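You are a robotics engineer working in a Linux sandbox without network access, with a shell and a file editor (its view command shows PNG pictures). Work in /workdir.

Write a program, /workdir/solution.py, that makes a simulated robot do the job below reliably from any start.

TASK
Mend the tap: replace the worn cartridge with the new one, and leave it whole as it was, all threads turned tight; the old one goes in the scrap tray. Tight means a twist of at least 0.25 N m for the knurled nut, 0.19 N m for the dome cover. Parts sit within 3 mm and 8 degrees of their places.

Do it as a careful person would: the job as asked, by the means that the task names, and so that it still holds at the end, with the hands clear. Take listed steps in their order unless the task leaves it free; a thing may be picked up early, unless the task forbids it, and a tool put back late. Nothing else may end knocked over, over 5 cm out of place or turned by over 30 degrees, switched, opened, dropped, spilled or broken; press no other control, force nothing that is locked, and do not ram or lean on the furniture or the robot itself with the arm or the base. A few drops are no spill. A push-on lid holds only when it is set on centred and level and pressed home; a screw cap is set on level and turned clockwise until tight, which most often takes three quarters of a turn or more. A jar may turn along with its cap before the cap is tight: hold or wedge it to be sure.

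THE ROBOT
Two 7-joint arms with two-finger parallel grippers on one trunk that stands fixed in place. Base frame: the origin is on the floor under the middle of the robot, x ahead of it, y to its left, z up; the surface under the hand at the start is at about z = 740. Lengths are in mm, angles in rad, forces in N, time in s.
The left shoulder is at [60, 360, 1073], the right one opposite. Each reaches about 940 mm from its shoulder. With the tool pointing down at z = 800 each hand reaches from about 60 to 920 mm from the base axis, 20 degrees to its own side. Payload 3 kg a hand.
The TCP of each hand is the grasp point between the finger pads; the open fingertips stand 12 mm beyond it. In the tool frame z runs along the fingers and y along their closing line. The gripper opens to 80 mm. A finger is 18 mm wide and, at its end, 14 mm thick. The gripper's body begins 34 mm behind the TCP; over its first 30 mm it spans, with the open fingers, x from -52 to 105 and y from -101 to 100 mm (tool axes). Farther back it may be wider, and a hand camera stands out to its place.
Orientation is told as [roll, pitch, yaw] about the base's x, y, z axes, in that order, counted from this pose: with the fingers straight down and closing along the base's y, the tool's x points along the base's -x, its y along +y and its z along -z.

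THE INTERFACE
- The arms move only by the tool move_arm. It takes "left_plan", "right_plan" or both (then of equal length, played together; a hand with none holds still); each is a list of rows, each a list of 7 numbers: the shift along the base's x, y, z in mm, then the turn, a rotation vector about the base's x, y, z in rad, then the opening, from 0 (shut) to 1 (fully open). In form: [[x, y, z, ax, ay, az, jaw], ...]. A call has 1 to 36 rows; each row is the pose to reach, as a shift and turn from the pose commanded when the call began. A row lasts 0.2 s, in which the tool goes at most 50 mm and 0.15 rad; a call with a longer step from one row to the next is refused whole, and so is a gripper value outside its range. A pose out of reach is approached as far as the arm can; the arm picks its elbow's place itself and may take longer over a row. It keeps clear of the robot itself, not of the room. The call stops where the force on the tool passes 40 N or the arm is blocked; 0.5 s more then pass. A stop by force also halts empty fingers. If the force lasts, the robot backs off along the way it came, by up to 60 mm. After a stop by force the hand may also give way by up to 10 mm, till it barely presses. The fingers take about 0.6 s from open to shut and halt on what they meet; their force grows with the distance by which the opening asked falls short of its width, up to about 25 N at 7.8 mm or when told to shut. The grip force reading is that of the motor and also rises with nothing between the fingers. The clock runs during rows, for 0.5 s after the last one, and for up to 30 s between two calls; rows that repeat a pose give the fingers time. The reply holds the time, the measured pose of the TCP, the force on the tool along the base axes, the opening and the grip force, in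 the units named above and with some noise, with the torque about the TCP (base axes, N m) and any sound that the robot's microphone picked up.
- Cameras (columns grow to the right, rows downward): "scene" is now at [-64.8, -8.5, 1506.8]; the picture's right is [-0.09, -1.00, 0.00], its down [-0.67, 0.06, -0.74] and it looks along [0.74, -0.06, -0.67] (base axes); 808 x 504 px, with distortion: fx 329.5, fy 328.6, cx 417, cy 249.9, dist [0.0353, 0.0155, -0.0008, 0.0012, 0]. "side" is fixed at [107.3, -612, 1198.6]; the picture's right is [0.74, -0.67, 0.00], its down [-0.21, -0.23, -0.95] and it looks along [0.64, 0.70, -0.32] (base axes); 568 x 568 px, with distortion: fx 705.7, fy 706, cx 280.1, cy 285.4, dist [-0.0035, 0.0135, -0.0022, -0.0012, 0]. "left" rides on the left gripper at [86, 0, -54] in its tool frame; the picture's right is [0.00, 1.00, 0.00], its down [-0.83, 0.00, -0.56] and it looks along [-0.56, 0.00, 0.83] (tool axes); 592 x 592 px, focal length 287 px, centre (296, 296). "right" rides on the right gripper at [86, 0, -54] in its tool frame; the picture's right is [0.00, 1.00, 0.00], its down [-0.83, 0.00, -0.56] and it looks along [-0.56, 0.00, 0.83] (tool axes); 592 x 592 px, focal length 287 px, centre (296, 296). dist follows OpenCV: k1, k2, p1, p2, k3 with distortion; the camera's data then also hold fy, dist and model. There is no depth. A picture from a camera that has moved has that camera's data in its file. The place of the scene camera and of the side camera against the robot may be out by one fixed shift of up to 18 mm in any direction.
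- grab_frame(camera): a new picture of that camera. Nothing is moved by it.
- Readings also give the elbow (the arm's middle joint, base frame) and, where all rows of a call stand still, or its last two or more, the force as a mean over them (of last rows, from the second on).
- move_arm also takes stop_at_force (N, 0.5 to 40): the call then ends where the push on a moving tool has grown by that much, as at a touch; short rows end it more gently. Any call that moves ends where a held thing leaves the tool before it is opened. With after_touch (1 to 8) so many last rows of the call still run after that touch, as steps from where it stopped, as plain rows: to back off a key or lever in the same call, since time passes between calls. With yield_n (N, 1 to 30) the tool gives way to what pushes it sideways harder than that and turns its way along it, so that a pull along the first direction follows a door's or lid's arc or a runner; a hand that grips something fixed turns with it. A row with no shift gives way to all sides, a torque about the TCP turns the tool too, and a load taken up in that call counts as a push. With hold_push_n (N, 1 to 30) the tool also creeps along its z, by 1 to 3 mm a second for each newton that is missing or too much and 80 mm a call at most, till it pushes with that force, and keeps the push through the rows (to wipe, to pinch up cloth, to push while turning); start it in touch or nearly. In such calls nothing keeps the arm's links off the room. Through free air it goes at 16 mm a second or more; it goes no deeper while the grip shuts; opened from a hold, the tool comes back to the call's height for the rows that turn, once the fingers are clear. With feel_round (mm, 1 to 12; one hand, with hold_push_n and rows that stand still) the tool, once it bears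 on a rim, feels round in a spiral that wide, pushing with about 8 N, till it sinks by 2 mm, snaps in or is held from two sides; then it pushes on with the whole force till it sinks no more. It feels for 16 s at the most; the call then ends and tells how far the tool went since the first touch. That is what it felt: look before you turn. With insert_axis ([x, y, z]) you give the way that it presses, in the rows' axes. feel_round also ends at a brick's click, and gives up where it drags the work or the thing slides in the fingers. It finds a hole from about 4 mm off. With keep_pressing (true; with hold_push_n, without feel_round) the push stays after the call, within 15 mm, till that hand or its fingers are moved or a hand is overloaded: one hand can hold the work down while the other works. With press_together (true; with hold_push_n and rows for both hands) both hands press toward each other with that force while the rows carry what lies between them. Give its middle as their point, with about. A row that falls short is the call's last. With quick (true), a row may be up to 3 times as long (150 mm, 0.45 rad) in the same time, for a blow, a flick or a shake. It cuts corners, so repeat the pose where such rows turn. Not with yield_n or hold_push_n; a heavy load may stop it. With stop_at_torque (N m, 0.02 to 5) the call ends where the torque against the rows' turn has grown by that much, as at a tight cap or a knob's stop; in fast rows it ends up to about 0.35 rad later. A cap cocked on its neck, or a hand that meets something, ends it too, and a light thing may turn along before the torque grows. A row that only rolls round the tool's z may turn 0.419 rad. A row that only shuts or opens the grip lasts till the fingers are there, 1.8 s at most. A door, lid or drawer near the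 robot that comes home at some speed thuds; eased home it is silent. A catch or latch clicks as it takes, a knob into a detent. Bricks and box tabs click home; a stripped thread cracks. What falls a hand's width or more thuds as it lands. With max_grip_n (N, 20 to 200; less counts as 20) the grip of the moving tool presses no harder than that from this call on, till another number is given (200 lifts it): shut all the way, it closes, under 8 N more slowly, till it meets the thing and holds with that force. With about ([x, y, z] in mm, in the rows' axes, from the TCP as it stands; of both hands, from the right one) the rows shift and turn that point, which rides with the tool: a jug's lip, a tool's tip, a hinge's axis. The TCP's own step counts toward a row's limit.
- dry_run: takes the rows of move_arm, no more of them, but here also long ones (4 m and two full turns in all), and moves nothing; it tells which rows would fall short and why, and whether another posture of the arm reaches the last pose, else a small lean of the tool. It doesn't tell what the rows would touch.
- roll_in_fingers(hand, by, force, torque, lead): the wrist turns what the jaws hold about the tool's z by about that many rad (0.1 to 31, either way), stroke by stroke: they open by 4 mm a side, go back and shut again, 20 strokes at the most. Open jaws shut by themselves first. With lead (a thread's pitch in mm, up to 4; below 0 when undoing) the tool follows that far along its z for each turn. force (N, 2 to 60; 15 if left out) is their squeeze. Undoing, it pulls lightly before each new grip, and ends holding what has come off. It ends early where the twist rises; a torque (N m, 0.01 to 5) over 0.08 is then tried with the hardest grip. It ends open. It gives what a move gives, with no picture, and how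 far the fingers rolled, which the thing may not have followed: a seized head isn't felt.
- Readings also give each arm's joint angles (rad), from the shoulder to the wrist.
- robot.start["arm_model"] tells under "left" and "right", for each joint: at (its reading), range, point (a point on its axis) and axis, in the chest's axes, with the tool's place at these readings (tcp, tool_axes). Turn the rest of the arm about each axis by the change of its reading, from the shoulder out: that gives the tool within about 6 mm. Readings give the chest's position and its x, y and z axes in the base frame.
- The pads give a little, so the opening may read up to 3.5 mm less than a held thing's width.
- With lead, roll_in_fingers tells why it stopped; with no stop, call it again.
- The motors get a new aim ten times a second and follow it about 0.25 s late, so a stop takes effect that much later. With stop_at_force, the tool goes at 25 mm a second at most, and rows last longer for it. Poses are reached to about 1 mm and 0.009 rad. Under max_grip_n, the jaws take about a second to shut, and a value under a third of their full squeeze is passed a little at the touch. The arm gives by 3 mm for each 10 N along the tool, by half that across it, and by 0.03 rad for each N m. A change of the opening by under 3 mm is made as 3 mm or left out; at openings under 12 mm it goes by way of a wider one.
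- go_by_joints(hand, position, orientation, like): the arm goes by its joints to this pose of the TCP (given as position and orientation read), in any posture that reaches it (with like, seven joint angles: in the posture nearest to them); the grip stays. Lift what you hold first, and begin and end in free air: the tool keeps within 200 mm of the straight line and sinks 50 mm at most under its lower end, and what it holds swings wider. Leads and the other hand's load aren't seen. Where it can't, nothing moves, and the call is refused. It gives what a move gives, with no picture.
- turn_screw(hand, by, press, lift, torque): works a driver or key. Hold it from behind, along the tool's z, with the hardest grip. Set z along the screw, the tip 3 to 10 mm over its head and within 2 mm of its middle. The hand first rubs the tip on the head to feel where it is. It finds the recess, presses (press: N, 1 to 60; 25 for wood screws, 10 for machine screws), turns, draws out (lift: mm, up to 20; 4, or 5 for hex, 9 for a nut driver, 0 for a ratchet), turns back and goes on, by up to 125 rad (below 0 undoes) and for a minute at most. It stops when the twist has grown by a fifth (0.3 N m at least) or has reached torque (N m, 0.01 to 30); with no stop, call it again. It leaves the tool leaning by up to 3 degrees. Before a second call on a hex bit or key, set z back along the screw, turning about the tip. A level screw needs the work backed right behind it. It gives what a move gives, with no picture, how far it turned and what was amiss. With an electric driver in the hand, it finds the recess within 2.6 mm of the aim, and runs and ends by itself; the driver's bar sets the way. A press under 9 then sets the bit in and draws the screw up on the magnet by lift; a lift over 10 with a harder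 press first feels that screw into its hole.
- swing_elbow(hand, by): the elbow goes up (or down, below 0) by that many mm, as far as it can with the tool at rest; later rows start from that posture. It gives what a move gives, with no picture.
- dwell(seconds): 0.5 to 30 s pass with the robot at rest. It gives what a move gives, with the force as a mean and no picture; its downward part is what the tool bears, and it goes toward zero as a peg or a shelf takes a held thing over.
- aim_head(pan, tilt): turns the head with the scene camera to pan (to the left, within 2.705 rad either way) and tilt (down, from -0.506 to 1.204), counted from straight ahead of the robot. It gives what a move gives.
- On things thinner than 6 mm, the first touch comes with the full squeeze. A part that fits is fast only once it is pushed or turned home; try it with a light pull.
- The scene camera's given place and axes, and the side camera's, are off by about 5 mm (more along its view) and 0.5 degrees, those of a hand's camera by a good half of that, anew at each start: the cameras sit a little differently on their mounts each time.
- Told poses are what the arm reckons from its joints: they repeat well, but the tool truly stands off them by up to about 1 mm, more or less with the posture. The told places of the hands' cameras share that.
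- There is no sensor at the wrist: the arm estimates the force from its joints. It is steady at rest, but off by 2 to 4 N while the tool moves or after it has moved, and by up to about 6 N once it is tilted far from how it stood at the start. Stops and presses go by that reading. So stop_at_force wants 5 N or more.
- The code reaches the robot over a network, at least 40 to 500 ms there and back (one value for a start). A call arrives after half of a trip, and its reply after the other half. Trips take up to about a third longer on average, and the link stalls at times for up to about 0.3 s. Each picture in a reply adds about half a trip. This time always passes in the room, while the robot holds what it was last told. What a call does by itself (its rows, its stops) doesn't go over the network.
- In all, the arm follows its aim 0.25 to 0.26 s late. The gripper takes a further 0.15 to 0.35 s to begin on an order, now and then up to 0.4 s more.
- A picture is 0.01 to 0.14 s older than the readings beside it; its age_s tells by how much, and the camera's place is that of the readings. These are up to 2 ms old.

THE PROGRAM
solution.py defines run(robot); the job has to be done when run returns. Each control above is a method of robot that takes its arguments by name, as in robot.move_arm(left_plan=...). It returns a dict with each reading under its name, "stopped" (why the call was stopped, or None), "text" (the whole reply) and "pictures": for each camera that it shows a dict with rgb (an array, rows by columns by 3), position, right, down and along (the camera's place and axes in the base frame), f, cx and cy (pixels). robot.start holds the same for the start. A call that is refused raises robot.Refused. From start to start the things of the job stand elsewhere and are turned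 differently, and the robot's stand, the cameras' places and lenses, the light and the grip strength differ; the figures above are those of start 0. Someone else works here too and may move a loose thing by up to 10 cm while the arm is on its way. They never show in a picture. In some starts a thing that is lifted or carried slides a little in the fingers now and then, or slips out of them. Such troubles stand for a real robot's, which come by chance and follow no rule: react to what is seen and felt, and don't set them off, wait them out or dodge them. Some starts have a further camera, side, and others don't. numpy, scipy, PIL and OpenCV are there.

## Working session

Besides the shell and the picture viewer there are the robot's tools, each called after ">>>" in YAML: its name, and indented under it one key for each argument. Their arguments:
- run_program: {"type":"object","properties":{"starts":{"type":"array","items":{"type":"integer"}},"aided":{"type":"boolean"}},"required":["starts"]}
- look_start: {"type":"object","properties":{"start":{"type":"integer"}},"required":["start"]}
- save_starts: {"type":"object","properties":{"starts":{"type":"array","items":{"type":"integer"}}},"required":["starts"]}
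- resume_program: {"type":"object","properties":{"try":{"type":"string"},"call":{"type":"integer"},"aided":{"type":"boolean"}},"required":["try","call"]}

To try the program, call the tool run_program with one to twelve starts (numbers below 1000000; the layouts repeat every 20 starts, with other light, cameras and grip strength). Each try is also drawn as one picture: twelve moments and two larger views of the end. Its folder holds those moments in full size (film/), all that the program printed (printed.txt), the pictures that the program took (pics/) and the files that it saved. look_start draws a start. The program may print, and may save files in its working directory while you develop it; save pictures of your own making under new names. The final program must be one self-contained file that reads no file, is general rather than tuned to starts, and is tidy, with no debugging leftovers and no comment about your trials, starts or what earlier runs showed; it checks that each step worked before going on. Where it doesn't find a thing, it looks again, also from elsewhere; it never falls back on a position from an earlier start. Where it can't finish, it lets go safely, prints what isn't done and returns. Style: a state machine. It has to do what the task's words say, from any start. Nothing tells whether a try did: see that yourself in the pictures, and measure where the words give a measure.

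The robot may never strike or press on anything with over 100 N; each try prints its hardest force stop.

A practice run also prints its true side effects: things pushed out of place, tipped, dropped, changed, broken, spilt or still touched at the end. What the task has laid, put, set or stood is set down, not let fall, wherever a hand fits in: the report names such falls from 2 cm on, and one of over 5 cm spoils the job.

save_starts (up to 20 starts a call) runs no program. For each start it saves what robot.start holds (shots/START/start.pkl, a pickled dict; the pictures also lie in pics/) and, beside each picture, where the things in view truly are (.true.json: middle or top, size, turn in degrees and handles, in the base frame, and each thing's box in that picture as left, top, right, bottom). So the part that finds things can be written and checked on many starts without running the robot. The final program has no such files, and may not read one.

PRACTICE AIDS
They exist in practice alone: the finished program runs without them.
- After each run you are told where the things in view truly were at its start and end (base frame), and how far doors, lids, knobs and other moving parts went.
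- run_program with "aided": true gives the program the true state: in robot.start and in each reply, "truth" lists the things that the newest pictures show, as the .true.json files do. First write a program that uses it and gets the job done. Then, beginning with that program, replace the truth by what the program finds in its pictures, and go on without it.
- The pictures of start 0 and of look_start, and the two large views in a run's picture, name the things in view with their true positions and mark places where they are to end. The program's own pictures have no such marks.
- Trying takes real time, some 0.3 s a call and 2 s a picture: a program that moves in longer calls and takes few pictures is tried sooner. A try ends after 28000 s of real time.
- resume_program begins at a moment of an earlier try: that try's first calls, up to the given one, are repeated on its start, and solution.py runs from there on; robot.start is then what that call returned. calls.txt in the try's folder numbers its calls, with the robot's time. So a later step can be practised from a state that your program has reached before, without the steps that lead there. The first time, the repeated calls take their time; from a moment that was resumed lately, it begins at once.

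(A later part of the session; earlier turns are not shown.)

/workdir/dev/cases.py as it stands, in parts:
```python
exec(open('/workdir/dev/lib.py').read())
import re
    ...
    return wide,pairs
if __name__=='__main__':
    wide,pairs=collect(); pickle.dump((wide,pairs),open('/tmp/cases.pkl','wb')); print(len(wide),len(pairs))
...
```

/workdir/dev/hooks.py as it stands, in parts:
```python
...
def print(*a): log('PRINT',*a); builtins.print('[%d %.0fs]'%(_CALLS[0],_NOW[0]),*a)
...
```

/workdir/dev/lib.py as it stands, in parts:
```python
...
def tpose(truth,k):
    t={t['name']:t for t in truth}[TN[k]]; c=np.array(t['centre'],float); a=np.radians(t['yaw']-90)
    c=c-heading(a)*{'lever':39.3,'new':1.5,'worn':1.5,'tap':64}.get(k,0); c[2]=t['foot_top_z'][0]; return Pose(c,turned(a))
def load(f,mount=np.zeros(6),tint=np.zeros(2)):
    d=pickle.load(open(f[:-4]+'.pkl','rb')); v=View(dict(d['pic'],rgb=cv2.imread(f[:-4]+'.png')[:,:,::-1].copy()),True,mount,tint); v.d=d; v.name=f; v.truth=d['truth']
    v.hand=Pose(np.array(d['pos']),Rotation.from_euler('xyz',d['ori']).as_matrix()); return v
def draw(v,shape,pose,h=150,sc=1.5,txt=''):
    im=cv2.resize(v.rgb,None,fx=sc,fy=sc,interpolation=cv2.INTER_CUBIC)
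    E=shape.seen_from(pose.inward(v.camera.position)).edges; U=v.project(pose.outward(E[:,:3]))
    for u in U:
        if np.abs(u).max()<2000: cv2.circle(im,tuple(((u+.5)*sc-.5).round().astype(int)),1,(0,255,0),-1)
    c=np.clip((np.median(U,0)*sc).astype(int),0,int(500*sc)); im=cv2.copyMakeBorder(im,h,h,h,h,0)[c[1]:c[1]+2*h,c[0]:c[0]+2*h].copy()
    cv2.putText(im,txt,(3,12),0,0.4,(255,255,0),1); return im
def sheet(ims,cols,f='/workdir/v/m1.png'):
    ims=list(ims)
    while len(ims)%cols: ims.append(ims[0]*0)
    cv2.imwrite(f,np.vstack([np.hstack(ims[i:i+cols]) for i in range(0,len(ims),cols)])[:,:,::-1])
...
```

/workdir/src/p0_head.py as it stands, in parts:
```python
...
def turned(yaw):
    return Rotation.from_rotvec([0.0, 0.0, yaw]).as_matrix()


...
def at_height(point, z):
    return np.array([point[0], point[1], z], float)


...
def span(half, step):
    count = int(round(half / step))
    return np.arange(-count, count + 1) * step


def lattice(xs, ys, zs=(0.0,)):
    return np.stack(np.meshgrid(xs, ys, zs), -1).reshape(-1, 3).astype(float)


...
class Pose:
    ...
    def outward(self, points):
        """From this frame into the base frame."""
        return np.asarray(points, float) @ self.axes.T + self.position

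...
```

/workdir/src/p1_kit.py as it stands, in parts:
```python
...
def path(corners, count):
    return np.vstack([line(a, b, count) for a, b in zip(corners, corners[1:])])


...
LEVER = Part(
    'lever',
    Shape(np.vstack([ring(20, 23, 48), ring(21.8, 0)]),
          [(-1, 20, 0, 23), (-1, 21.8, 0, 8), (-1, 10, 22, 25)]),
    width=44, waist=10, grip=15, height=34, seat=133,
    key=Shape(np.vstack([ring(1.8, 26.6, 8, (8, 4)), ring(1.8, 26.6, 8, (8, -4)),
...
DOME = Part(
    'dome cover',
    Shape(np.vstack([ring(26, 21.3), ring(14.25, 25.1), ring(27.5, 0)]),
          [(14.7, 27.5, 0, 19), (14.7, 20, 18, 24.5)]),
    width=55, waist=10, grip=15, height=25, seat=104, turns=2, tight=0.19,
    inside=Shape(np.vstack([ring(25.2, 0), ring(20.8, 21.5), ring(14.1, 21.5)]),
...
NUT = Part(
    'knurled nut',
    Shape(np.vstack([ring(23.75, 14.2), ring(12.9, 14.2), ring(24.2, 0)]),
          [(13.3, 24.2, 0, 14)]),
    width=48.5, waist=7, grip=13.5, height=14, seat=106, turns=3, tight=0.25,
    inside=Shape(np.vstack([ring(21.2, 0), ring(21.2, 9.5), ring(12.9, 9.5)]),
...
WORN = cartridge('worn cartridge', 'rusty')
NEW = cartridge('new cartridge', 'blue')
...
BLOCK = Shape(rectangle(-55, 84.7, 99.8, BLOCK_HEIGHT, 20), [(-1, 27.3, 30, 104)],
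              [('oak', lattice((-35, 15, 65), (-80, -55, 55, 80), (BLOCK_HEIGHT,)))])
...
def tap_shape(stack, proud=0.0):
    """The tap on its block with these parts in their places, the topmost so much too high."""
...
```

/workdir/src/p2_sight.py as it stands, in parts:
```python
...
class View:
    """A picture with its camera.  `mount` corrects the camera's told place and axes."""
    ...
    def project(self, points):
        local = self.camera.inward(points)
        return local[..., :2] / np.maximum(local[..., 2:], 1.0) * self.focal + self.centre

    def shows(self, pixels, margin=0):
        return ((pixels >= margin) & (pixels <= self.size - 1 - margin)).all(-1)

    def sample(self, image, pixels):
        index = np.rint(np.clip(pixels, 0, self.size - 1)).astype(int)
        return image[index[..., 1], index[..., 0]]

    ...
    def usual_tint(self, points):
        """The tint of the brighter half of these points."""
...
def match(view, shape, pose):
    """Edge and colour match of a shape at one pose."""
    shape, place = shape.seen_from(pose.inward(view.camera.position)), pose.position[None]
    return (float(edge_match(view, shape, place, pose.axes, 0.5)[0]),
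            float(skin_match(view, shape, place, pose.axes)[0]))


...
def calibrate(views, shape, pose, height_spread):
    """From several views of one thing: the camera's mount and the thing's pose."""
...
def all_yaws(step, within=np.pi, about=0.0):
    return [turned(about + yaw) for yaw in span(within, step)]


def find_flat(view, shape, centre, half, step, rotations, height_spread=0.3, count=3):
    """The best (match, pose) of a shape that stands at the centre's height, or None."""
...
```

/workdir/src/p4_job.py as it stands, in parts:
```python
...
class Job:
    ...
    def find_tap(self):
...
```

>>> run_program:
  starts: [92,93,94,95,96,97,98,99,100,101,102,103]
  aided: false

```text
start 92: the program ran to its end; ended at 979 s after 601 calls; force stops 0; side effects: none; picture: runs/051_start92/film.png
truly, at the start (base frame, mm): new cartridge middle [483.0, 34.0, 788.0], turned 92.0 degrees; dome cover middle [640.0, 195.0, 869.0], turned -90.0 degrees; mixer lever middle [601.0, 195.0, 902.0], turned -90.0 degrees; scrap top [582.0, 0.0, 756.0], turned 90.0 degrees; old mixer tap middle [576.0, 195.0, 810.0], turned -90.0 degrees; scrap tray middle [582.0, 0.0, 766.0], turned 90.0 degrees; tap kit board middle [570.0, 195.0, 746.0], turned -90.0 degrees; tap leaflet middle [887.0, 297.0, 873.0], turned -78.0 degrees
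truly, at the end (base frame, mm): new cartridge middle [641.0, 193.0, 866.0], turned -90.0 degrees; dome cover middle [642.0, 194.0, 869.0], turned 7.0 degrees; mixer lever middle [603.0, 194.0, 902.0], turned -91.0 degrees; worn cartridge middle [582.0, 3.0, 792.0], turned -120.0 degrees; scrap top [583.0, -1.0, 756.0], turned 90.0 degrees; folded work shorts middle [602.0, -436.0, 764.0], turned -89.0 degrees; folded work shorts middle [584.0, -451.0, 748.0], turned -91.0 degrees
The knurled nut is tight at 0.70 N m.
The dome cover is tight at 0.60 N m.
The tap is mended.

start 93: the program ran to its end; ended at 1133 s after 714 calls; force stops 0; side effects: none; picture: runs/051_start93/film.png
truly, at the start (base frame, mm): new cartridge middle [465.0, -184.0, 788.0], turned -12.0 degrees; dome cover middle [640.0, 45.0, 869.0], turned -90.0 degrees; mixer lever middle [601.0, 45.0, 902.0], turned -90.0 degrees; scrap top [579.0, -144.0, 756.0], turned 83.0 degrees; tap leaflet middle [885.0, 154.0, 873.0], turned -88.0 degrees; old mixer tap middle [576.0, 45.0, 810.0], turned -90.0 degrees; scrap tray middle [579.0, -144.0, 766.0], turned 83.0 degrees; tap kit board middle [570.0, 45.0, 746.0], turned -90.0 degrees
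truly, at the end (base frame, mm): new cartridge middle [639.0, 48.0, 866.0], turned -90.0 degrees; dome cover middle [640.0, 48.0, 869.0], turned 14.0 degrees; mixer lever middle [601.0, 47.0, 902.0], turned -89.0 degrees; worn cartridge middle [579.0, -142.0, 792.0], turned -129.0 degrees; scrap top [579.0, -144.0, 756.0], turned 83.0 degrees; folded work shorts middle [602.0, -586.0, 764.0], turned -89.0 degrees; folded work shorts middle [584.0, -601.0, 748.0], turned -91.0 degrees
SEAT: a part has slipped out of the left hand
PUT_DOWN: the left hand did not get where it should
SEAT: a part has slipped out of the left hand
PICK_UP: the knurled nut is no longer where it was
The knurled nut is tight at 0.73 N m.
The dome cover is tight at 0.62 N m.
The tap is mended.

start 94: the program ran to its end; ended at 768 s after 542 calls; force stops 0; side effects: none; picture: runs/051_start94/film.png
truly, at the start (base frame, mm): new cartridge middle [549.0, 69.0, 788.0], turned -43.0 degrees; dome cover middle [690.0, 245.0, 869.0], turned -90.0 degrees; mixer lever middle [651.0, 245.0, 902.0], turned -90.0 degrees; scrap top [670.0, -85.0, 756.0], turned -90.0 degrees; old mixer tap middle [626.0, 245.0, 810.0], turned -90.0 degrees; tap kit board middle [620.0, 245.0, 746.0], turned -90.0 degrees; scrap tray middle [670.0, -85.0, 766.0], turned -90.0 degrees
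truly, at the end (base frame, mm): new cartridge middle [687.0, 249.0, 866.0], turned -89.0 degrees; dome cover middle [689.0, 249.0, 869.0], turned 2.0 degrees; mixer lever middle [649.0, 248.0, 902.0], turned -90.0 degrees; worn cartridge middle [665.0, -82.0, 792.0], turned -124.0 degrees; scrap top [670.0, -85.0, 756.0], turned -90.0 degrees; folded work shorts middle [652.0, -386.0, 764.0], turned -89.0 degrees; folded work shorts middle [634.0, -400.0, 748.0], turned -91.0 degrees
The knurled nut is tight at 0.56 N m.
The dome cover is tight at 0.77 N m.
The tap is mended.

start 95: the program ran to its end; ended at 939 s after 548 calls; force stops 0; side effects: none; picture: runs/051_start95/film.png
truly, at the start (base frame, mm): new cartridge middle [502.0, -138.0, 788.0], turned 141.0 degrees; dome cover middle [640.0, 45.0, 869.0], turned -90.0 degrees; mixer lever middle [601.0, 45.0, 902.0], turned -90.0 degrees; scrap top [620.0, -285.0, 756.0], turned -90.0 degrees; old mixer tap middle [576.0, 45.0, 810.0], turned -90.0 degrees; tap leaflet middle [895.0, 132.0, 873.0], turned -81.0 degrees; scrap tray middle [620.0, -285.0, 766.0], turned -90.0 degrees; tap kit board middle [570.0, 45.0, 746.0], turned -90.0 degrees
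truly, at the end (base frame, mm): new cartridge middle [640.0, 44.0, 866.0], turned -91.0 degrees; dome cover middle [641.0, 45.0, 869.0], turned 12.0 degrees; mixer lever middle [602.0, 44.0, 902.0], turned -90.0 degrees; worn cartridge middle [618.0, -284.0, 792.0], turned -125.0 degrees; scrap top [620.0, -285.0, 756.0], turned -90.0 degrees; folded work shorts middle [602.0, -586.0, 764.0], turned -89.0 degrees; folded work shorts middle [584.0, -601.0, 748.0], turned -91.0 degrees; scrap tray middle [620.0, -285.0, 766.0], turned -90.0 degrees
The knurled nut is tight at 0.71 N m.
The dome cover is tight at 0.80 N m.
The tap is mended.

start 96: the program ran to its end; ended at 704 s after 524 calls; force stops 0; side effects: none; picture: runs/051_start96/film.png
truly, at the start (base frame, mm): new cartridge middle [419.0, -59.0, 788.0], turned 125.0 degrees; dome cover middle [540.0, 95.0, 869.0], turned -90.0 degrees; mixer lever middle [501.0, 95.0, 902.0], turned -90.0 degrees; scrap top [440.0, -185.0, 756.0], turned -87.0 degrees; old mixer tap middle [476.0, 95.0, 810.0], turned -90.0 degrees; grey work shorts middle [749.0, -179.0, 773.0], its own corners (two of the hem, then the upper outer ends) [[703.0, -169.0, 741.0], [712.0, -298.0, 741.0], [816.0, -298.0, 746.0], [842.0, -149.0, 742.0]], the middle of its top edge [769.0, -255.0, 741.0], 18% lying open; tap kit board middle [470.0, 95.0, 746.0], turned -90.0 degrees; tap leaflet middle [799.0, 171.0, 873.0], turned -75.0 degrees; scrap tray middle [440.0, -185.0, 766.0], turned -87.0 degrees
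truly, at the end (base frame, mm): new cartridge middle [540.0, 97.0, 866.0], turned -89.0 degrees; dome cover middle [541.0, 97.0, 869.0], turned 14.0 degrees; mixer lever middle [501.0, 97.0, 902.0], turned -89.0 degrees; worn cartridge middle [438.0, -182.0, 792.0], turned -129.0 degrees; scrap top [440.0, -185.0, 756.0], turned -87.0 degrees; folded work shorts middle [502.0, -536.0, 764.0], turned -89.0 degrees; folded work shorts middle [484.0, -551.0, 748.0], turned -91.0 degrees
The knurled nut is tight at 0.73 N m.
The dome cover is tight at 0.49 N m.
The tap is mended.

start 97: the program ran to its end; ended at 852 s after 588 calls; force stops 0; side effects: none; picture: runs/051_start97/film.png
truly, at the start (base frame, mm): new cartridge middle [520.0, 21.0, 788.0], turned -136.0 degrees; dome cover middle [690.0, 245.0, 869.0], turned -90.0 degrees; mixer lever middle [651.0, 245.0, 902.0], turned -90.0 degrees; scrap top [658.0, 29.0, 756.0], turned 79.0 degrees; old mixer tap middle [626.0, 245.0, 810.0], turned -90.0 degrees; scrap tray middle [658.0, 29.0, 766.0], turned 79.0 degrees; tap kit board middle [620.0, 245.0, 746.0], turned -90.0 degrees
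truly, at the end (base frame, mm): new cartridge middle [687.0, 245.0, 866.0], turned -90.0 degrees; dome cover middle [689.0, 245.0, 869.0], turned 7.0 degrees; mixer lever middle [650.0, 245.0, 902.0], turned -90.0 degrees; worn cartridge middle [657.0, 32.0, 792.0], turned -148.0 degrees; scrap top [658.0, 29.0, 756.0], turned 79.0 degrees; folded work shorts middle [652.0, -386.0, 764.0], turned -89.0 degrees; folded work shorts middle [634.0, -400.0, 748.0], turned -91.0 degrees
The knurled nut is tight at 0.55 N m.
The dome cover is tight at 0.72 N m.
The tap is mended.

start 98: the program ran to its end; ended at 872 s after 585 calls; force stops 0; side effects: none; picture: runs/051_start98/film.png
truly, at the start (base frame, mm): new cartridge middle [688.0, -10.0, 788.0], turned 157.0 degrees; dome cover middle [690.0, 195.0, 869.0], turned -90.0 degrees; mixer lever middle [651.0, 195.0, 902.0], turned -90.0 degrees; scrap top [670.0, -135.0, 756.0], turned -90.0 degrees; old mixer tap middle [626.0, 195.0, 810.0], turned -90.0 degrees; scrap tray middle [670.0, -135.0, 766.0], turned -90.0 degrees; tap kit board middle [620.0, 195.0, 746.0], turned -90.0 degrees; tap leaflet middle [897.0, 311.0, 873.0], turned -90.0 degrees
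truly, at the end (base frame, mm): new cartridge middle [690.0, 195.0, 866.0], turned -90.0 degrees; dome cover middle [691.0, 195.0, 869.0], turned 14.0 degrees; mixer lever middle [652.0, 195.0, 902.0], turned -90.0 degrees; worn cartridge middle [652.0, -123.0, 792.0], turned -52.0 degrees; scrap top [671.0, -135.0, 756.0], turned -90.0 degrees; folded work shorts middle [652.0, -436.0, 764.0], turned -89.0 degrees; folded work shorts middle [634.0, -450.0, 748.0], turned -91.0 degrees
The knurled nut is tight at 0.48 N m.
The dome cover is tight at 0.61 N m.
The tap is mended.

start 99: the program ran to its end; ended at 930 s after 666 calls; force stops 0; side effects: none; picture: runs/051_start99/film.png
truly, at the start (base frame, mm): new cartridge middle [552.0, -157.0, 788.0], turned 135.0 degrees; dome cover middle [690.0, 95.0, 869.0], turned -90.0 degrees; mixer lever middle [651.0, 95.0, 902.0], turned -90.0 degrees; scrap top [687.0, -138.0, 756.0], turned -161.0 degrees; old mixer tap middle [626.0, 95.0, 810.0], turned -90.0 degrees; tap kit board middle [620.0, 95.0, 746.0], turned -90.0 degrees; scrap tray middle [687.0, -138.0, 766.0], turned -161.0 degrees
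truly, at the end (base frame, mm): new cartridge middle [686.0, 96.0, 866.0], turned -87.0 degrees; dome cover middle [687.0, 96.0, 869.0], turned 101.0 degrees; mixer lever middle [648.0, 95.0, 902.0], turned -88.0 degrees; worn cartridge middle [668.0, -120.0, 792.0], turned -135.0 degrees; scrap top [687.0, -138.0, 756.0], turned -161.0 degrees; folded work shorts middle [652.0, -536.0, 764.0], turned -89.0 degrees; folded work shorts middle [634.0, -551.0, 748.0], turned -91.0 degrees
The knurled nut is tight at 0.62 N m.
SEAT: the dome cover has slid in the fingers
The dome cover is tight at 0.89 N m.
FASTEN: the tap does not look as it should
The dome cover is tight at 0.78 N m.
The tap is mended.

start 100: the program ran to its end; ended at 772 s after 548 calls; force stops 0; side effects: none; picture: runs/051_start100/film.png
truly, at the start (base frame, mm): new cartridge middle [652.0, -59.0, 788.0], turned 171.0 degrees; dome cover middle [690.0, 95.0, 869.0], turned -90.0 degrees; mixer lever middle [651.0, 95.0, 902.0], turned -90.0 degrees; worn cartridge middle [689.0, 95.0, 866.0], turned -90.0 degrees; scrap top [670.0, -235.0, 756.0], turned -90.0 degrees; scrap tray middle [670.0, -235.0, 766.0], turned -90.0 degrees; old mixer tap middle [626.0, 95.0, 810.0], turned -90.0 degrees; tap kit board middle [620.0, 95.0, 746.0], turned -90.0 degrees
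truly, at the end (base frame, mm): new cartridge middle [687.0, 97.0, 866.0], turned -89.0 degrees; dome cover middle [688.0, 97.0, 869.0], turned 9.0 degrees; mixer lever middle [649.0, 94.0, 902.0], turned -85.0 degrees; worn cartridge middle [665.0, -234.0, 792.0], turned -135.0 degrees; scrap top [670.0, -235.0, 756.0], turned -90.0 degrees; folded work shorts middle [652.0, -536.0, 764.0], turned -89.0 degrees; folded work shorts middle [634.0, -551.0, 748.0], turned -91.0 degrees
The knurled nut is tight at 0.54 N m.
The dome cover is tight at 0.82 N m.
The tap is mended.

start 101: the program ran to its end; ended at 929 s after 621 calls; force stops 0; side effects: none; picture: runs/051_start101/film.png
truly, at the start (base frame, mm): new cartridge middle [721.0, -97.0, 788.0], turned -50.0 degrees; dome cover middle [690.0, 45.0, 869.0], turned -90.0 degrees; mixer lever middle [651.0, 45.0, 902.0], turned -90.0 degrees; scrap top [670.0, -285.0, 756.0], turned -90.0 degrees; scrap tray middle [670.0, -285.0, 766.0], turned -90.0 degrees; old mixer tap middle [626.0, 45.0, 810.0], turned -90.0 degrees; tap kit board middle [620.0, 45.0, 746.0], turned -90.0 degrees; grey work shorts middle [899.0, -229.0, 773.0], its own corners (two of the hem, then the upper outer ends) [[853.0, -219.0, 741.0], [862.0, -348.0, 741.0], [966.0, -348.0, 746.0], [992.0, -199.0, 742.0]], the middle of its top edge [919.0, -305.0, 741.0], 18% lying open
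truly, at the end (base frame, mm): new cartridge middle [691.0, 45.0, 866.0], turned -91.0 degrees; dome cover middle [692.0, 44.0, 869.0], turned -43.0 degrees; mixer lever middle [653.0, 45.0, 902.0], turned -90.0 degrees; worn cartridge middle [670.0, -285.0, 792.0], turned -123.0 degrees; scrap top [670.0, -285.0, 756.0], turned -90.0 degrees; folded work shorts middle [652.0, -586.0, 764.0], turned -89.0 degrees; folded work shorts middle [634.0, -601.0, 748.0], turned -91.0 degrees
The knurled nut is tight at 0.73 N m.
The dome cover is tight at 0.63 N m.
The tap is mended.

start 102: the program ran to its end; ended at 695 s after 490 calls; force stops 0; side effects: none; picture: runs/051_start102/film.png
truly, at the start (base frame, mm): new cartridge middle [510.0, -59.0, 788.0], turned 30.0 degrees; dome cover middle [640.0, 145.0, 869.0], turned -90.0 degrees; mixer lever middle [601.0, 145.0, 902.0], turned -90.0 degrees; scrap top [620.0, -185.0, 756.0], turned -90.0 degrees; old mixer tap middle [576.0, 145.0, 810.0], turned -90.0 degrees; scrap tray middle [620.0, -185.0, 766.0], turned -90.0 degrees; tap kit board middle [570.0, 145.0, 746.0], turned -90.0 degrees
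truly, at the end (base frame, mm): new cartridge middle [639.0, 145.0, 866.0], turned -90.0 degrees; dome cover middle [640.0, 144.0, 869.0], turned 3.0 degrees; mixer lever middle [601.0, 144.0, 902.0], turned -90.0 degrees; worn cartridge middle [603.0, -172.0, 792.0], turned -93.0 degrees; scrap top [620.0, -185.0, 756.0], turned -90.0 degrees; folded work shorts middle [602.0, -486.0, 764.0], turned -89.0 degrees; folded work shorts middle [584.0, -501.0, 748.0], turned -91.0 degrees
The knurled nut is tight at 0.68 N m.
The dome cover is tight at 0.72 N m.
The tap is mended.

start 103: the program ran to its end; ended at 866 s after 528 calls; force stops 0; side effects: none; picture: runs/051_start103/film.png
truly, at the start (base frame, mm): new cartridge middle [652.0, -69.0, 788.0], turned 70.0 degrees; dome cover middle [640.0, 95.0, 869.0], turned -90.0 degrees; mixer lever middle [601.0, 95.0, 902.0], turned -90.0 degrees; scrap top [523.0, -198.0, 756.0], turned 173.0 degrees; scrap tray middle [523.0, -198.0, 766.0], turned 173.0 degrees; grey work shorts middle [849.0, -179.0, 773.0], its own corners (two of the hem, then the upper outer ends) [[803.0, -169.0, 741.0], [812.0, -298.0, 741.0], [916.0, -297.0, 746.0], [942.0, -149.0, 742.0]], the middle of its top edge [869.0, -255.0, 741.0], 18% lying open; tap leaflet middle [847.0, 248.0, 873.0], turned -89.0 degrees; old mixer tap middle [576.0, 95.0, 810.0], turned -90.0 degrees; folded work shorts middle [602.0, -536.0, 764.0], turned -89.0 degrees
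truly, at the end (base frame, mm): new cartridge middle [641.0, 95.0, 866.0], turned -92.0 degrees; dome cover middle [642.0, 94.0, 869.0], turned 2.0 degrees; mixer lever middle [602.0, 95.0, 902.0], turned -91.0 degrees; worn cartridge middle [521.0, -197.0, 792.0], turned -108.0 degrees; scrap top [524.0, -198.0, 756.0], turned 173.0 degrees; folded work shorts middle [602.0, -536.0, 764.0], turned -89.0 degrees; folded work shorts middle [584.0, -550.0, 748.0], turned -91.0 degrees
The knurled nut is tight at 0.71 N m.
The dome cover is tight at 0.80 N m.
PICK_UP: the lever is no longer where it was
The tap is mended.
```

View /workdir/runs/051_start99/film.png

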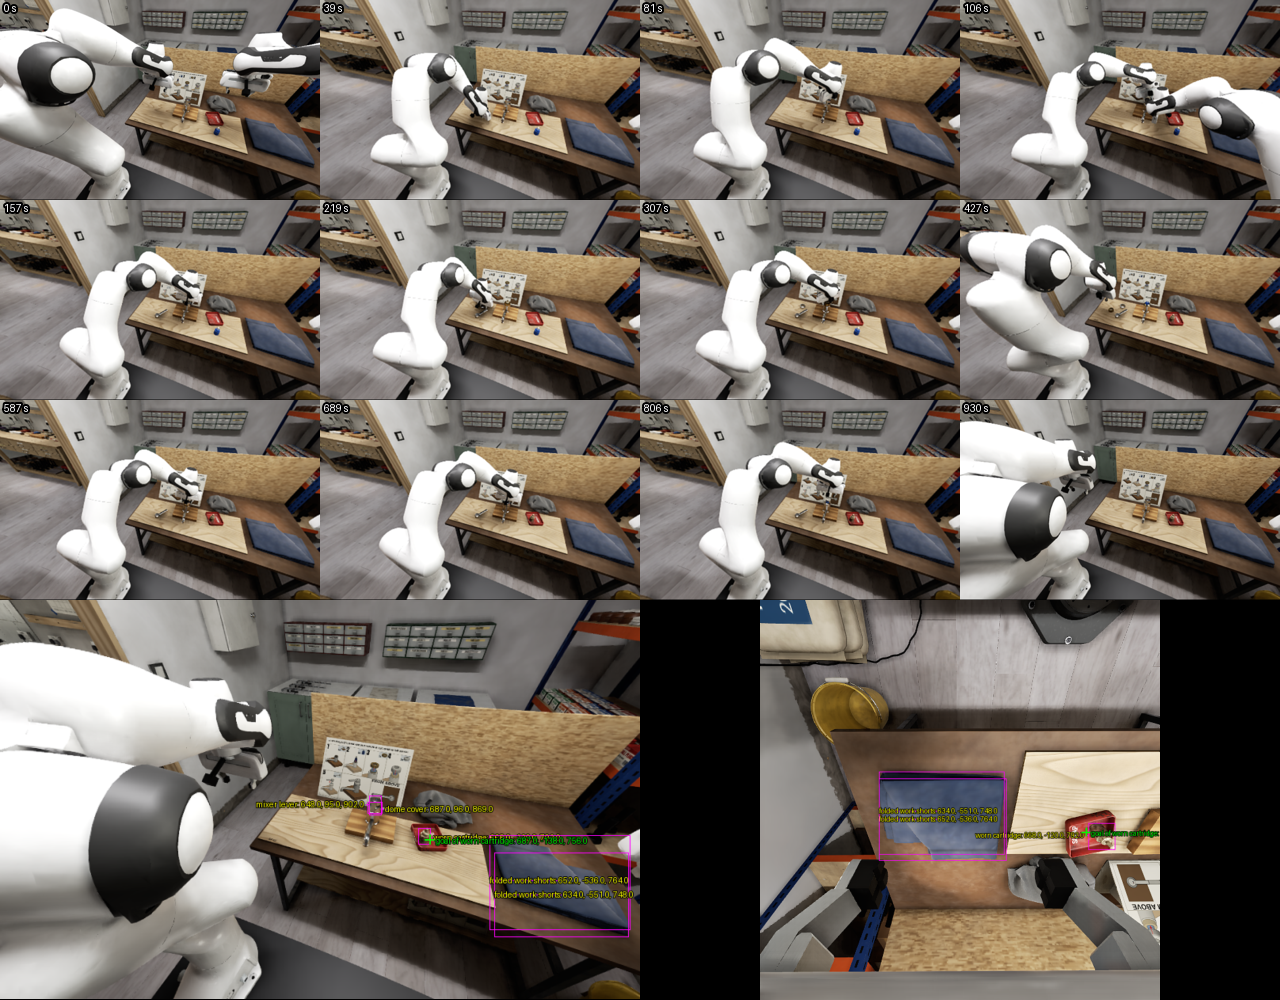

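```bash
cd /workdir; cat runs/051_start99/printed.txt; ls runs/051_start99/pics | tail -30; tail -150 runs/051_start99/calls.txt | cut -c1-200 | head -120
```

```text
The knurled nut is tight at 0.62 N m.
SEAT: the dome cover has slid in the fingers
The dome cover is tight at 0.89 N m.
FASTEN: the tap does not look as it should
The dome cover is tight at 0.78 N m.
The tap is mended.
504_left.json
504_left.png
596_left.json
596_left.png
599_left.json
599_left.png
602_left.json
602_left.png
605_left.json
605_left.png
608_left.json
608_left.png
611_left.json
611_left.png
614_left.json
614_left.png
667_left.json
667_left.png
670_left.json
670_left.png
674_left.json
674_left.png
679_left.json
679_left.png
683_left.json
683_left.png
686_left.json
686_left.png
719_left.json
719_left.png
517 761.9 s move_arm
518 762.6 s move_arm
519 763.4 s move_arm
520 765.2 s move_arm
521 766.0 s move_arm
522 768.0 s move_arm
523 768.7 s move_arm
524 769.5 s move_arm
525 770.3 s move_arm
526 771.1 s move_arm
527 771.9 s move_arm
528 773.7 s move_arm
529 774.5 s move_arm
530 776.4 s move_arm
531 777.4 s move_arm
532 778.2 s move_arm
533 779.0 s move_arm
534 779.8 s move_arm
535 781.6 s move_arm
536 782.4 s move_arm
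537 783.8 s move_arm
538 784.6 s move_arm
539 785.4 s move_arm
540 786.2 s move_arm
541 788.0 s move_arm
542 789.4 s move_arm
543 789.6 s dry_run
544 790.8 s move_arm
545 790.9 s grab_frame
546 791.2 s dry_run
547 792.6 s move_arm
548 792.7 s grab_frame
549 793.6 s dry_run
550 795.2 s move_arm
551 795.3 s grab_frame
552 795.6 s dry_run
553 797.0 s move_arm
554 797.1 s grab_frame
555 798.0 s dry_run
556 799.4 s move_arm
557 799.4 s grab_frame
558 799.8 s dry_run
559 801.1 s move_arm
560 801.2 s grab_frame
561 802.5 s dry_run
562 804.6 s move_arm
563 804.7 s grab_frame
564 805.9 s move_arm
565 806.9 s move_arm
566 809.9 s move_arm
567 811.8 s move_arm
568 813.1 s move_arm
569 814.0 s move_arm
570 815.0 s move_arm
571 815.8 s move_arm
572 817.9 s move_arm
573 818.7 s move_arm
574 819.5 s move_arm
575 820.3 s move_arm
576 821.1 s move_arm
577 821.9 s move_arm
578 823.1 s move_arm
579 823.9 s move_arm
580 826.2 s move_arm
581 827.0 s move_arm
582 827.8 s move_arm
583 828.6 s move_arm
584 829.4 s move_arm
585 830.2 s move_arm
586 831.8 s move_arm
587 832.6 s move_arm
588 834.5 s move_arm
589 835.3 s move_arm
590 836.1 s move_arm
591 836.9 s move_arm
592 837.7 s move_arm
593 838.5 s move_arm
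594 840.3 s move_arm
595 841.1 s move_arm
596 843.8 s move_arm
597 845.4 s move_arm
598 846.1 s move_arm
599 846.9 s move_arm
600 847.7 s move_arm
601 848.5 s move_arm
602 850.1 s move_arm
603 851.0 s move_arm
604 853.0 s move_arm
605 853.9 s move_arm
606 854.6 s move_arm
607 855.4 s move_arm
608 856.2 s move_arm
609 857.0 s move_arm
610 858.8 s move_arm
611 860.2 s move_arm
612 860.4 s dry_run
613 861.5 s move_arm
614 861.6 s grab_frame
615 862.0 s dry_run
616 864.0 s move_arm
617 864.0 s grab_frame
618 864.4 s dry_run
619 865.5 s move_arm
620 867.4 s move_arm
621 867.5 s grab_frame
622 868.4 s move_arm
623 871.2 s move_arm
624 872.8 s move_arm
625 874.0 s move_arm
626 874.1 s grab_frame
627 874.4 s dry_run
628 876.4 s move_arm
629 881.2 s move_arm
630 881.3 s grab_frame
631 882.5 s move_arm
632 883.4 s move_arm
633 883.5 s grab_frame
634 884.6 s move_arm
635 887.0 s move_arm
636 887.9 s move_arm
```

```bash
cd /workdir; cat dev/mont.py | head -20; P=runs/051_start99/pics; python dev/mont.py v/m1.png 3 0.75 $P/596_left.png $P/599_left.png $P/602_left.png $P/608_left.png $P/614_left.png $P/667_left.png
```

```text
import sys,cv2,numpy as np
# usage: mont.py out cols scale [crop x0,y0,x1,y1] files
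out=sys.argv[1]; cols=int(sys.argv[2]); sc=float(sys.argv[3]); fs=sys.argv[4:]
crop=None
if ',' in fs[0]: crop=[int(v) for v in fs[0].split(',')]; fs=fs[1:]
ims=[]
for f in fs:
    i=cv2.imread(f)
    if crop: i=i[crop[1]:crop[3],crop[0]:crop[2]]
    i=cv2.resize(i,None,fx=sc,fy=sc,interpolation=cv2.INTER_CUBIC if sc>1 else cv2.INTER_AREA)
    cv2.putText(i,'/'.join(f.split('/')[-2:])[-34:],(4,14),0,0.45,(0,255,255),1)
    ims.append(i)
h=max(i.shape[0] for i in ims); w=max(i.shape[1] for i in ims)
ims=[cv2.copyMakeBorder(i,0,h-i.shape[0],0,w-i.shape[1],0) for i in ims]
while len(ims)%cols: ims.append(np.zeros((h,w,3),np.uint8))
cv2.imwrite(out,np.vstack([np.hstack(ims[r:r+cols]) for r in range(0,len(ims),cols)]))
```

View /workdir/v/m1.png

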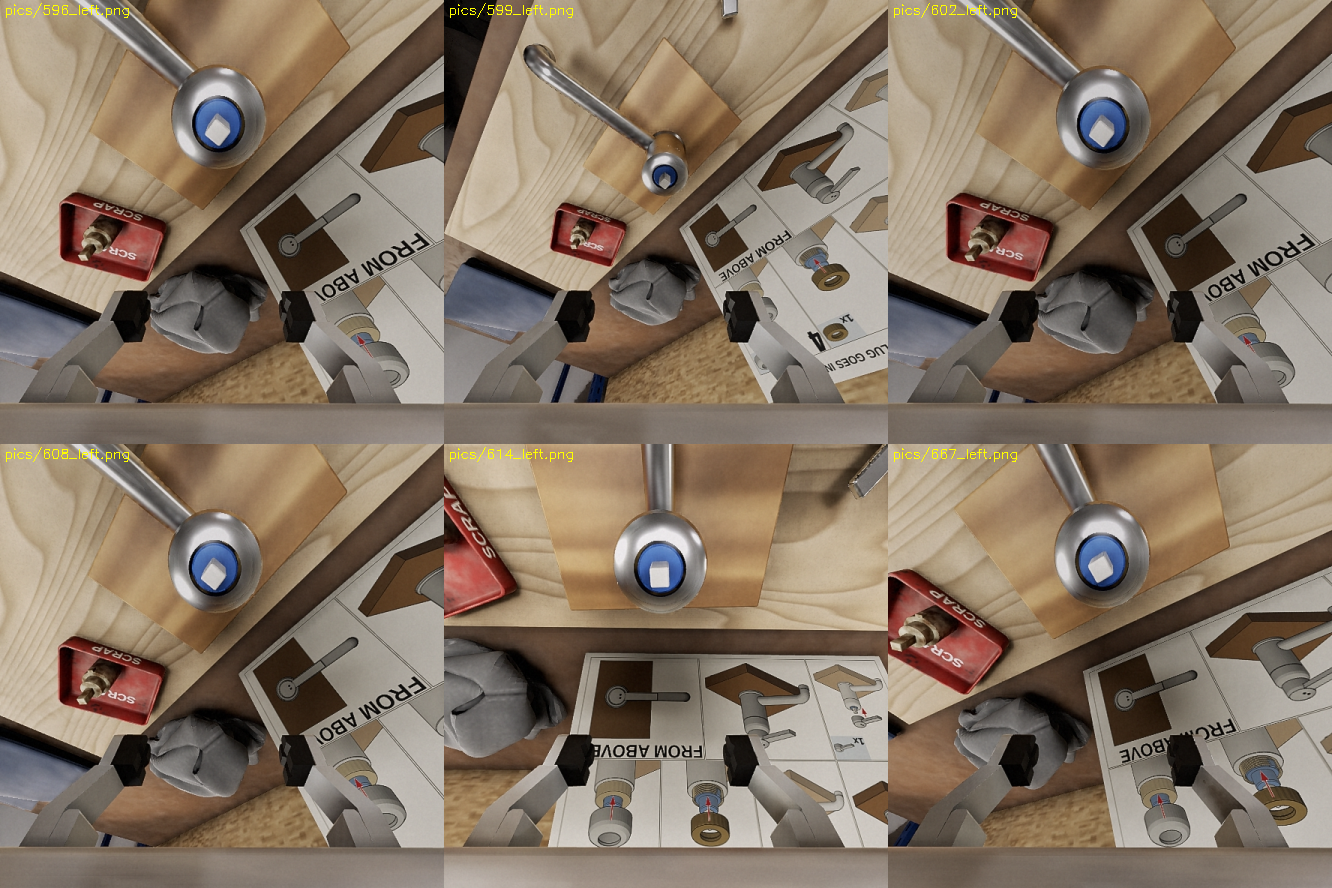

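```bash
cd /workdir; ls runs/051_start99/pics | grep png | head -20 | tr '\n' ' '; cat > /tmp/d99.py <<'E'
exec(open('/workdir/dev/lib.py').read())
R='/workdir/runs/051_start99/pics/'
def V(n,mount=np.zeros(6),tint=np.zeros(2)):
    pic=json.load(open(R+n+'.json')); pic['rgb']=cv2.imread(R+n+'.png')[:,:,::-1].copy(); return View(pic,True,mount,tint)
names=sorted([f[:-4] for f in os.listdir(R) if f.endswith('left.png') and not f.startswith('000')],key=lambda n:int(n.split('_')[0]))
print(names[:10])
tap=Pose(np.array([690,95,752.]),turned(np.pi))
vs=[V(n) for n in names[2:7]]
tint=vs[0].usual_tint(tap.position+lattice(np.arange(-200,60,10),span(420,10)))
vs=[V(n,tint=tint) for n in names[2:7]]
full=[WORN,NUT,DOME,LEVER]
mount,pose=calibrate(vs,tap_shape(full),tap,.3); print(mount,pose.position,[round(match(v,tap_shape(full),pose)[0],2) for v in vs])
st=[NEW,NUT,DOME]; ims=[]
for n in ['596_left','602_left','608_left','614_left','667_left']:
    v=V(n,mount,tint)
    for last in (Pose(np.array([687,96,752.]),turned(np.pi+.02)),tap):
        f=find_flat(v,tap_shape(st),last.position,6,1.0,all_yaws(.02,.08,last.yaw),count=1)
        print(n,np.round(f[0],2),f[1].position,np.degrees(f[1].yaw).round(1),'block',np.round(match(v,BLOCK,f[1]),2))
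    ims.append(draw(v,tap_shape(st),f[1],h=260,sc=1.3,txt=n))
for n in ['599_left','605_left','611_left']:
    f=find_tap(V(n,mount,tint),st,tap.position,150); print(n,f and (np.round(f[0],2),f[1].position,np.degrees(f[1].yaw)))
sheet(ims[:3],3)
E
python /tmp/d99.py
```

```text
000_left.png 000_right.png 000_scene.png 000_side.png 001_left.png 005_left.png 008_left.png 009_left.png 012_left.png 014_left.png 017_left.png 019_left.png 023_left.png 037_left.png 041_left.png 045_left.png 049_left.png 052_left.png 056_left.png 059_left.png ['001_left', '005_left', '008_left', '009_left', '012_left', '014_left', '017_left', '019_left', '023_left', '037_left']
[ 4.14 -4.41 -5.77 -0.   -0.    0.  ] [690.31  95.15 751.98] [0.64, 0.65, 0.65, 0.61, 0.75]
596_left [0.77 0.75] [687.91  95.94 752.32] -178.5 block [0.57 0.75]
596_left [0.77 0.75] [687.91  95.94 752.32] -178.5 block [0.57 0.75]
602_left [0.78 0.75] [687.49  96.18 752.23] -178.5 block [0.57 0.75]
602_left [0.78 0.75] [687.49  96.18 752.23] -178.5 block [0.57 0.75]
608_left [0.78 0.75] [687.83  96.08 752.34] -178.5 block [0.57 0.75]
608_left [0.78 0.75] [687.83  96.08 752.34] -178.5 block [0.57 0.75]
614_left [0.79 1.  ] [687.76  96.07 752.32] -178.4 block [0.58 1.  ]
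614_left [0.79 1.  ] [687.76  96.07 752.32] -178.4 block [0.58 1.  ]
667_left [0.81 0.83] [687.93  95.91 752.44] -178.8 block [0.62 0.83]
667_left [0.81 0.83] [687.93  95.91 752.44] -178.8 block [0.62 0.83]
599_left (array([0.72, 1.  ]), array([687.84,  95.6 , 751.85]), np.float64(-178.27992609391643))
605_left (array([0.72, 1.  ]), array([688.08,  95.6 , 751.79]), np.float64(-178.4927028497017))
611_left (array([0.7, 1. ]), array([687.56,  95.56, 751.99]), np.float64(-178.46266405106695))
```

View /workdir/v/m1.png

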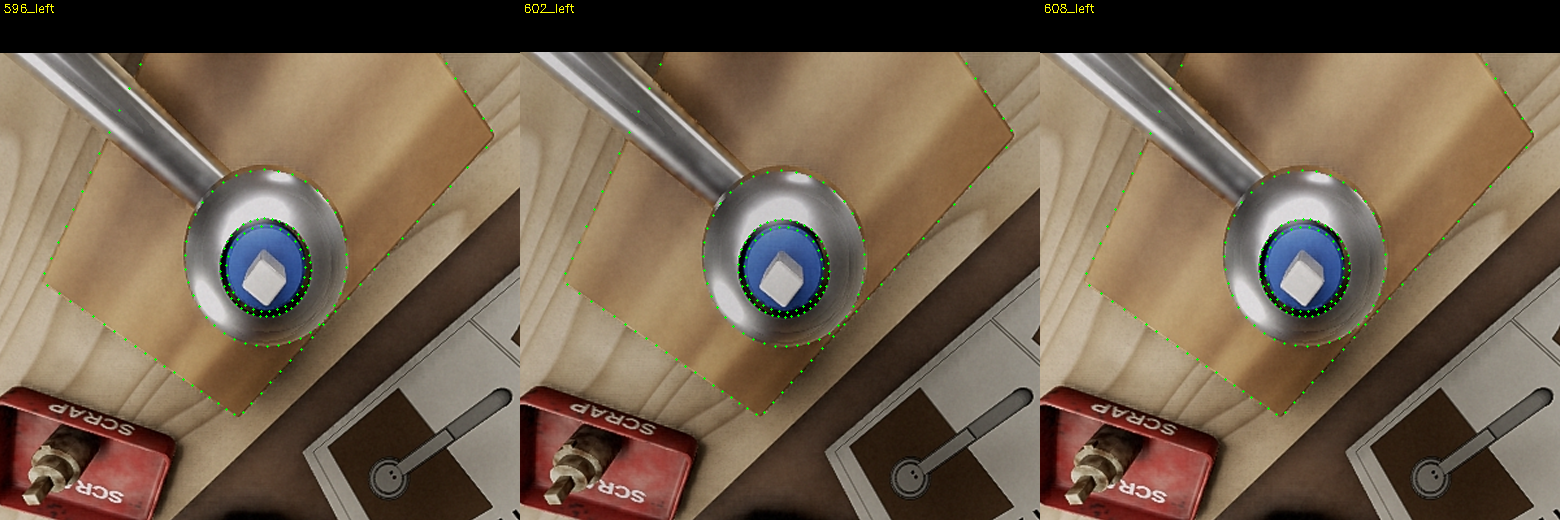

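```bash
cd /workdir; cat > /tmp/d99b.py <<'E'
exec(open('/tmp/d99.py').read().split("vs=[V(n)")[0])
full=[WORN,NUT,DOME,LEVER]
v=V('001_left'); centre=np.array([600,0,752.]); v.tint-=v.usual_tint(centre+lattice(span(200,10),span(450,10)))
g=find_tap(v,full,centre,380); print('guess',g[0],g[1].position)
L=lattice(np.arange(-200,60,10),span(420,10))
v=V('005_left'); tint=v.usual_tint(g[1].position+L); v.tint-=tint; f=find_tap(v,full,g[1].position,150); print(tint,f[0],f[1].position)
v=V('009_left',tint=tint); t2=v.usual_tint(f[1].position+L); v.tint-=t2; tint=tint+t2; f=find_tap(v,full,f[1].position,120); print(tint,f[0],f[1].position)
vs=[v]+[V(n,tint=tint) for n in names[4:8]]
mount,pose=calibrate(vs,tap_shape(full),Pose(at_height(f[1].position,752),f[1].axes),10); print(mount,pose.position)
mount,pose=calibrate(vs,tap_shape(full),Pose(at_height(pose.position,752.2),pose.axes),.3); print(mount,mount[3:]*1000,pose.position)
st=[NEW,NUT,DOME]
for n in ['596_left','602_left','608_left','614_left','667_left']:
    v=V(n,mount,tint)
    for last in (Pose(np.array([687.8,95.8,752.2]),turned(np.pi+.026)),tap):
        f=find_flat(v,tap_shape(st),last.position,6,1.0,all_yaws(.02,.08,last.yaw),count=1)
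        print(n,np.round(f[0],2),f[1].position,np.degrees(f[1].yaw).round(1),'block',np.round(match(v,BLOCK,f[1]),2))
    P=Pose(np.array([687.8,95.8,752.2]),turned(np.pi+.026)); px=v.project(P.outward(BLOCK.skins[0][1])); print('   true skin',match(v,BLOCK,P),np.round(v.sample(v.tint,px)[v.shows(px)],2).tolist())
E
python /tmp/d99b.py
```

```text
['001_left', '005_left', '008_left', '009_left', '012_left', '014_left', '017_left', '019_left', '023_left', '037_left']
guess (0.6160825490951538, 1.0) [697.79  90.56 749.01]
[0.09 0.16] (0.6807025074958801, 1.0) [696.89  91.35 750.88]
[0.08 0.14] (0.6475290656089783, 0.8) [689.53  86.97 748.27]
[ 4.3  -5.62 -3.75  0.   -0.    0.  ] [690.3   95.23 749.72]
[ 3.07  1.68 -2.84  0.02  0.    0.01] [24.55  0.59  5.45] [690.11  95.27 752.17]
596_left [0.61 0.83] [689.85  93.01 752.38] -179.7 block [0.18 0.83]
596_left [0.61 0.83] [689.85  93.   752.27] -179.7 block [0.18 0.83]
   true skin (0.5308151841163635, 0.75) [[0.19, 0.24], [0.18, 0.22], [0.09, 0.11], [0.27, 0.29], [0.12, 0.17], [0.13, 0.11], [0.26, 0.3], [0.13, 0.2], [0.15, 0.15]]
602_left [0.61 0.83] [689.41  93.22 752.32] -179.7 block [0.16 0.83]
602_left [0.61 0.83] [689.4   93.22 752.2 ] -179.7 block [0.16 0.83]
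   true skin (0.5370039939880371, 0.75) [[0.19, 0.24], [0.19, 0.2], [0.09, 0.11], [0.25, 0.31], [0.11, 0.14], [0.13, 0.12], [0.26, 0.32], [0.13, 0.2], [0.14, 0.15]]
608_left [0.61 0.83] [689.76  93.14 752.42] -179.7 block [0.17 0.83]
608_left [0.62 0.83] [689.76  93.13 752.3 ] -179.8 block [0.18 0.83]
   true skin (0.527787983417511, 0.75) [[0.19, 0.22], [0.18, 0.22], [0.09, 0.11], [0.27, 0.31], [0.1, 0.13], [0.13, 0.12], [0.26, 0.31], [0.13, 0.2], [0.15, 0.15]]
614_left [0.74 1.  ] [691.18  95.63 752.32] -177.9 block [0.47 1.  ]
614_left [0.74 1.  ] [691.19  95.63 752.2 ] -177.8 block [0.46 1.  ]
   true skin (0.5709680318832397, 1.0) [[0.21, 0.26], [0.11, 0.16], [0.19, 0.18], [0.2, 0.23], [0.11, 0.15], [0.17, 0.15], [0.24, 0.25], [0.1, 0.15], [0.1, 0.09], [0.22, 0.28], [0.1, 0.17], [0.11, 0.12]]
667_left [0.65 0.83] [690.78  93.89 752.54] 179.5 block [0.26 0.83]
667_left [0.66 0.83] [690.78  93.89 752.45] 179.5 block [0.26 0.83]
   true skin (0.6015170216560364, 0.8333333333333334) [[0.18, 0.24], [0.09, 0.14], [0.19, 0.21], [0.1, 0.14], [0.24, 0.28], [0.11, 0.16], [0.11, 0.1], [0.21, 0.29], [0.11, 0.17], [0.14, 0.14]]
```

```bash
cd /workdir; nproc; cat > /tmp/cal0.py <<'E'
exec(open('/workdir/dev/lib.py').read())
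from multiprocessing import Pool
full=[WORN,NUT,DOME,LEVER]; L=lattice(np.arange(-200,60,10),span(420,10))
def prep(d):
    R=d+'/pics/'
    names=sorted([f[:-4] for f in os.listdir(R) if f.endswith('left.png') and not f.startswith('000')],key=lambda n:int(n.split('_')[0]))[:14]
    pos=[json.load(open(R+n+'.json'))['position'] for n in names]
    k=[i for i in range(2,len(names)-4) if np.linalg.norm(np.subtract(pos[i],pos[i-1]))<1]
    if not k: return None
    k=k[0]; s=int(d.split('start')[1])%20
    T={}
    for f in glob.glob('/workdir/shots/%d/pics/*.true.json'%s):
        for t in json.load(open(f)):
            if 'centre' in t: T[t['name']]=t
    true=tpose(list(T.values()),'tap'); true.position[2]=752
    def pic(n):
        p=json.load(open(R+n+'.json')); p['rgb']=cv2.imread(R+n+'.png')[:,:,::-1].copy(); return p
    pics=[pic(n) for n in names[k:k+5]]
    v=View(pics[0],True); tint=v.usual_tint(true.position+L); v.tint-=tint
    f=find_tap(v,full,true.position,120)
    if not f: return None
    return dict(run=os.path.basename(d),pics=pics,tint=tint,rough=(at_height(f[1].position,752),f[1].axes),true=(true.position,true.axes))
if __name__=='__main__':
    ds=[d for d in sorted(glob.glob('/workdir/runs/0[2-5]*')) if os.path.isdir(d+'/pics')]
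    with Pool(8) as p: out=[o for o in p.map(prep,ds) if o]
    seen=set(); u=[]
    for o in out:
        s=o['run'].split('start')[1]
        if s not in seen or int(s)>=20: u.append(o); seen.add(s)
    print(len(ds),len(out),len(u),[o['run'] for o in u]); pickle.dump(u,open('/tmp/calsets.pkl','wb'))
E
time python /tmp/cal0.py
```

```text
2multiprocessing.pool.RemoteTraceback: 
"""
Traceback (most recent call last):
  File "/tmp/cal0.py", line 15, in prep
    true=tpose(list(T.values()),'tap'); true.position[2]=752
  File "<string>", line 7, in tpose
KeyError: 'old mixer tap'
"""

The above exception was the direct cause of the following exception:

Traceback (most recent call last):
  File "/tmp/cal0.py", line 25, in <module>
    with Pool(8) as p: out=[o for o in p.map(prep,ds) if o]
                                       ~~~~~^^^^^^^^^
KeyError: 'old mixer tap'

real	0m0.709s
user	0m0.774s
sys	0m0.152s
```

```bash
cd /workdir; sed -i "s/for t in json.load(open(f)):/j=json.load(open(f))\n        for t in (j if isinstance(j,list) else j.get('things',j)):/; s/Pool(8)/Pool(2)/" /tmp/cal0.py; time python /tmp/cal0.py
```

```text
83 67 61 ['034_start40', '034_start41', '034_start42', '034_start43', '034_start44', '034_start45', '034_start46', '034_start47', '034_start48', '034_start49', '034_start50', '034_start51', '041_start10', '041_start12', '041_start13', '041_start14', '041_start16', '041_start19', '041_start2', '041_start3', '041_start4', '041_start7', '041_start8', '041_start9', '044_start72', '044_start73', '044_start74', '044_start75', '044_start76', '044_start77', '044_start78', '044_start80', '044_start81', '044_start82', '044_start83', '045_start84', '045_start85', '045_start86', '045_start87', '045_start88', '045_start89', '045_start90', '045_start91', '049_start0',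 '049_start1', '049_start11', '049_start18', '049_start5', '049_start6', '051_start100', '051_start101', '051_start102', '051_start103', '051_start92', '051_start93', '051_start94', '051_start95', '051_start96', '051_start97', '051_start98', '051_start99']
real	0m38.625s
user	1m7.040s
sys	0m2.811s
```

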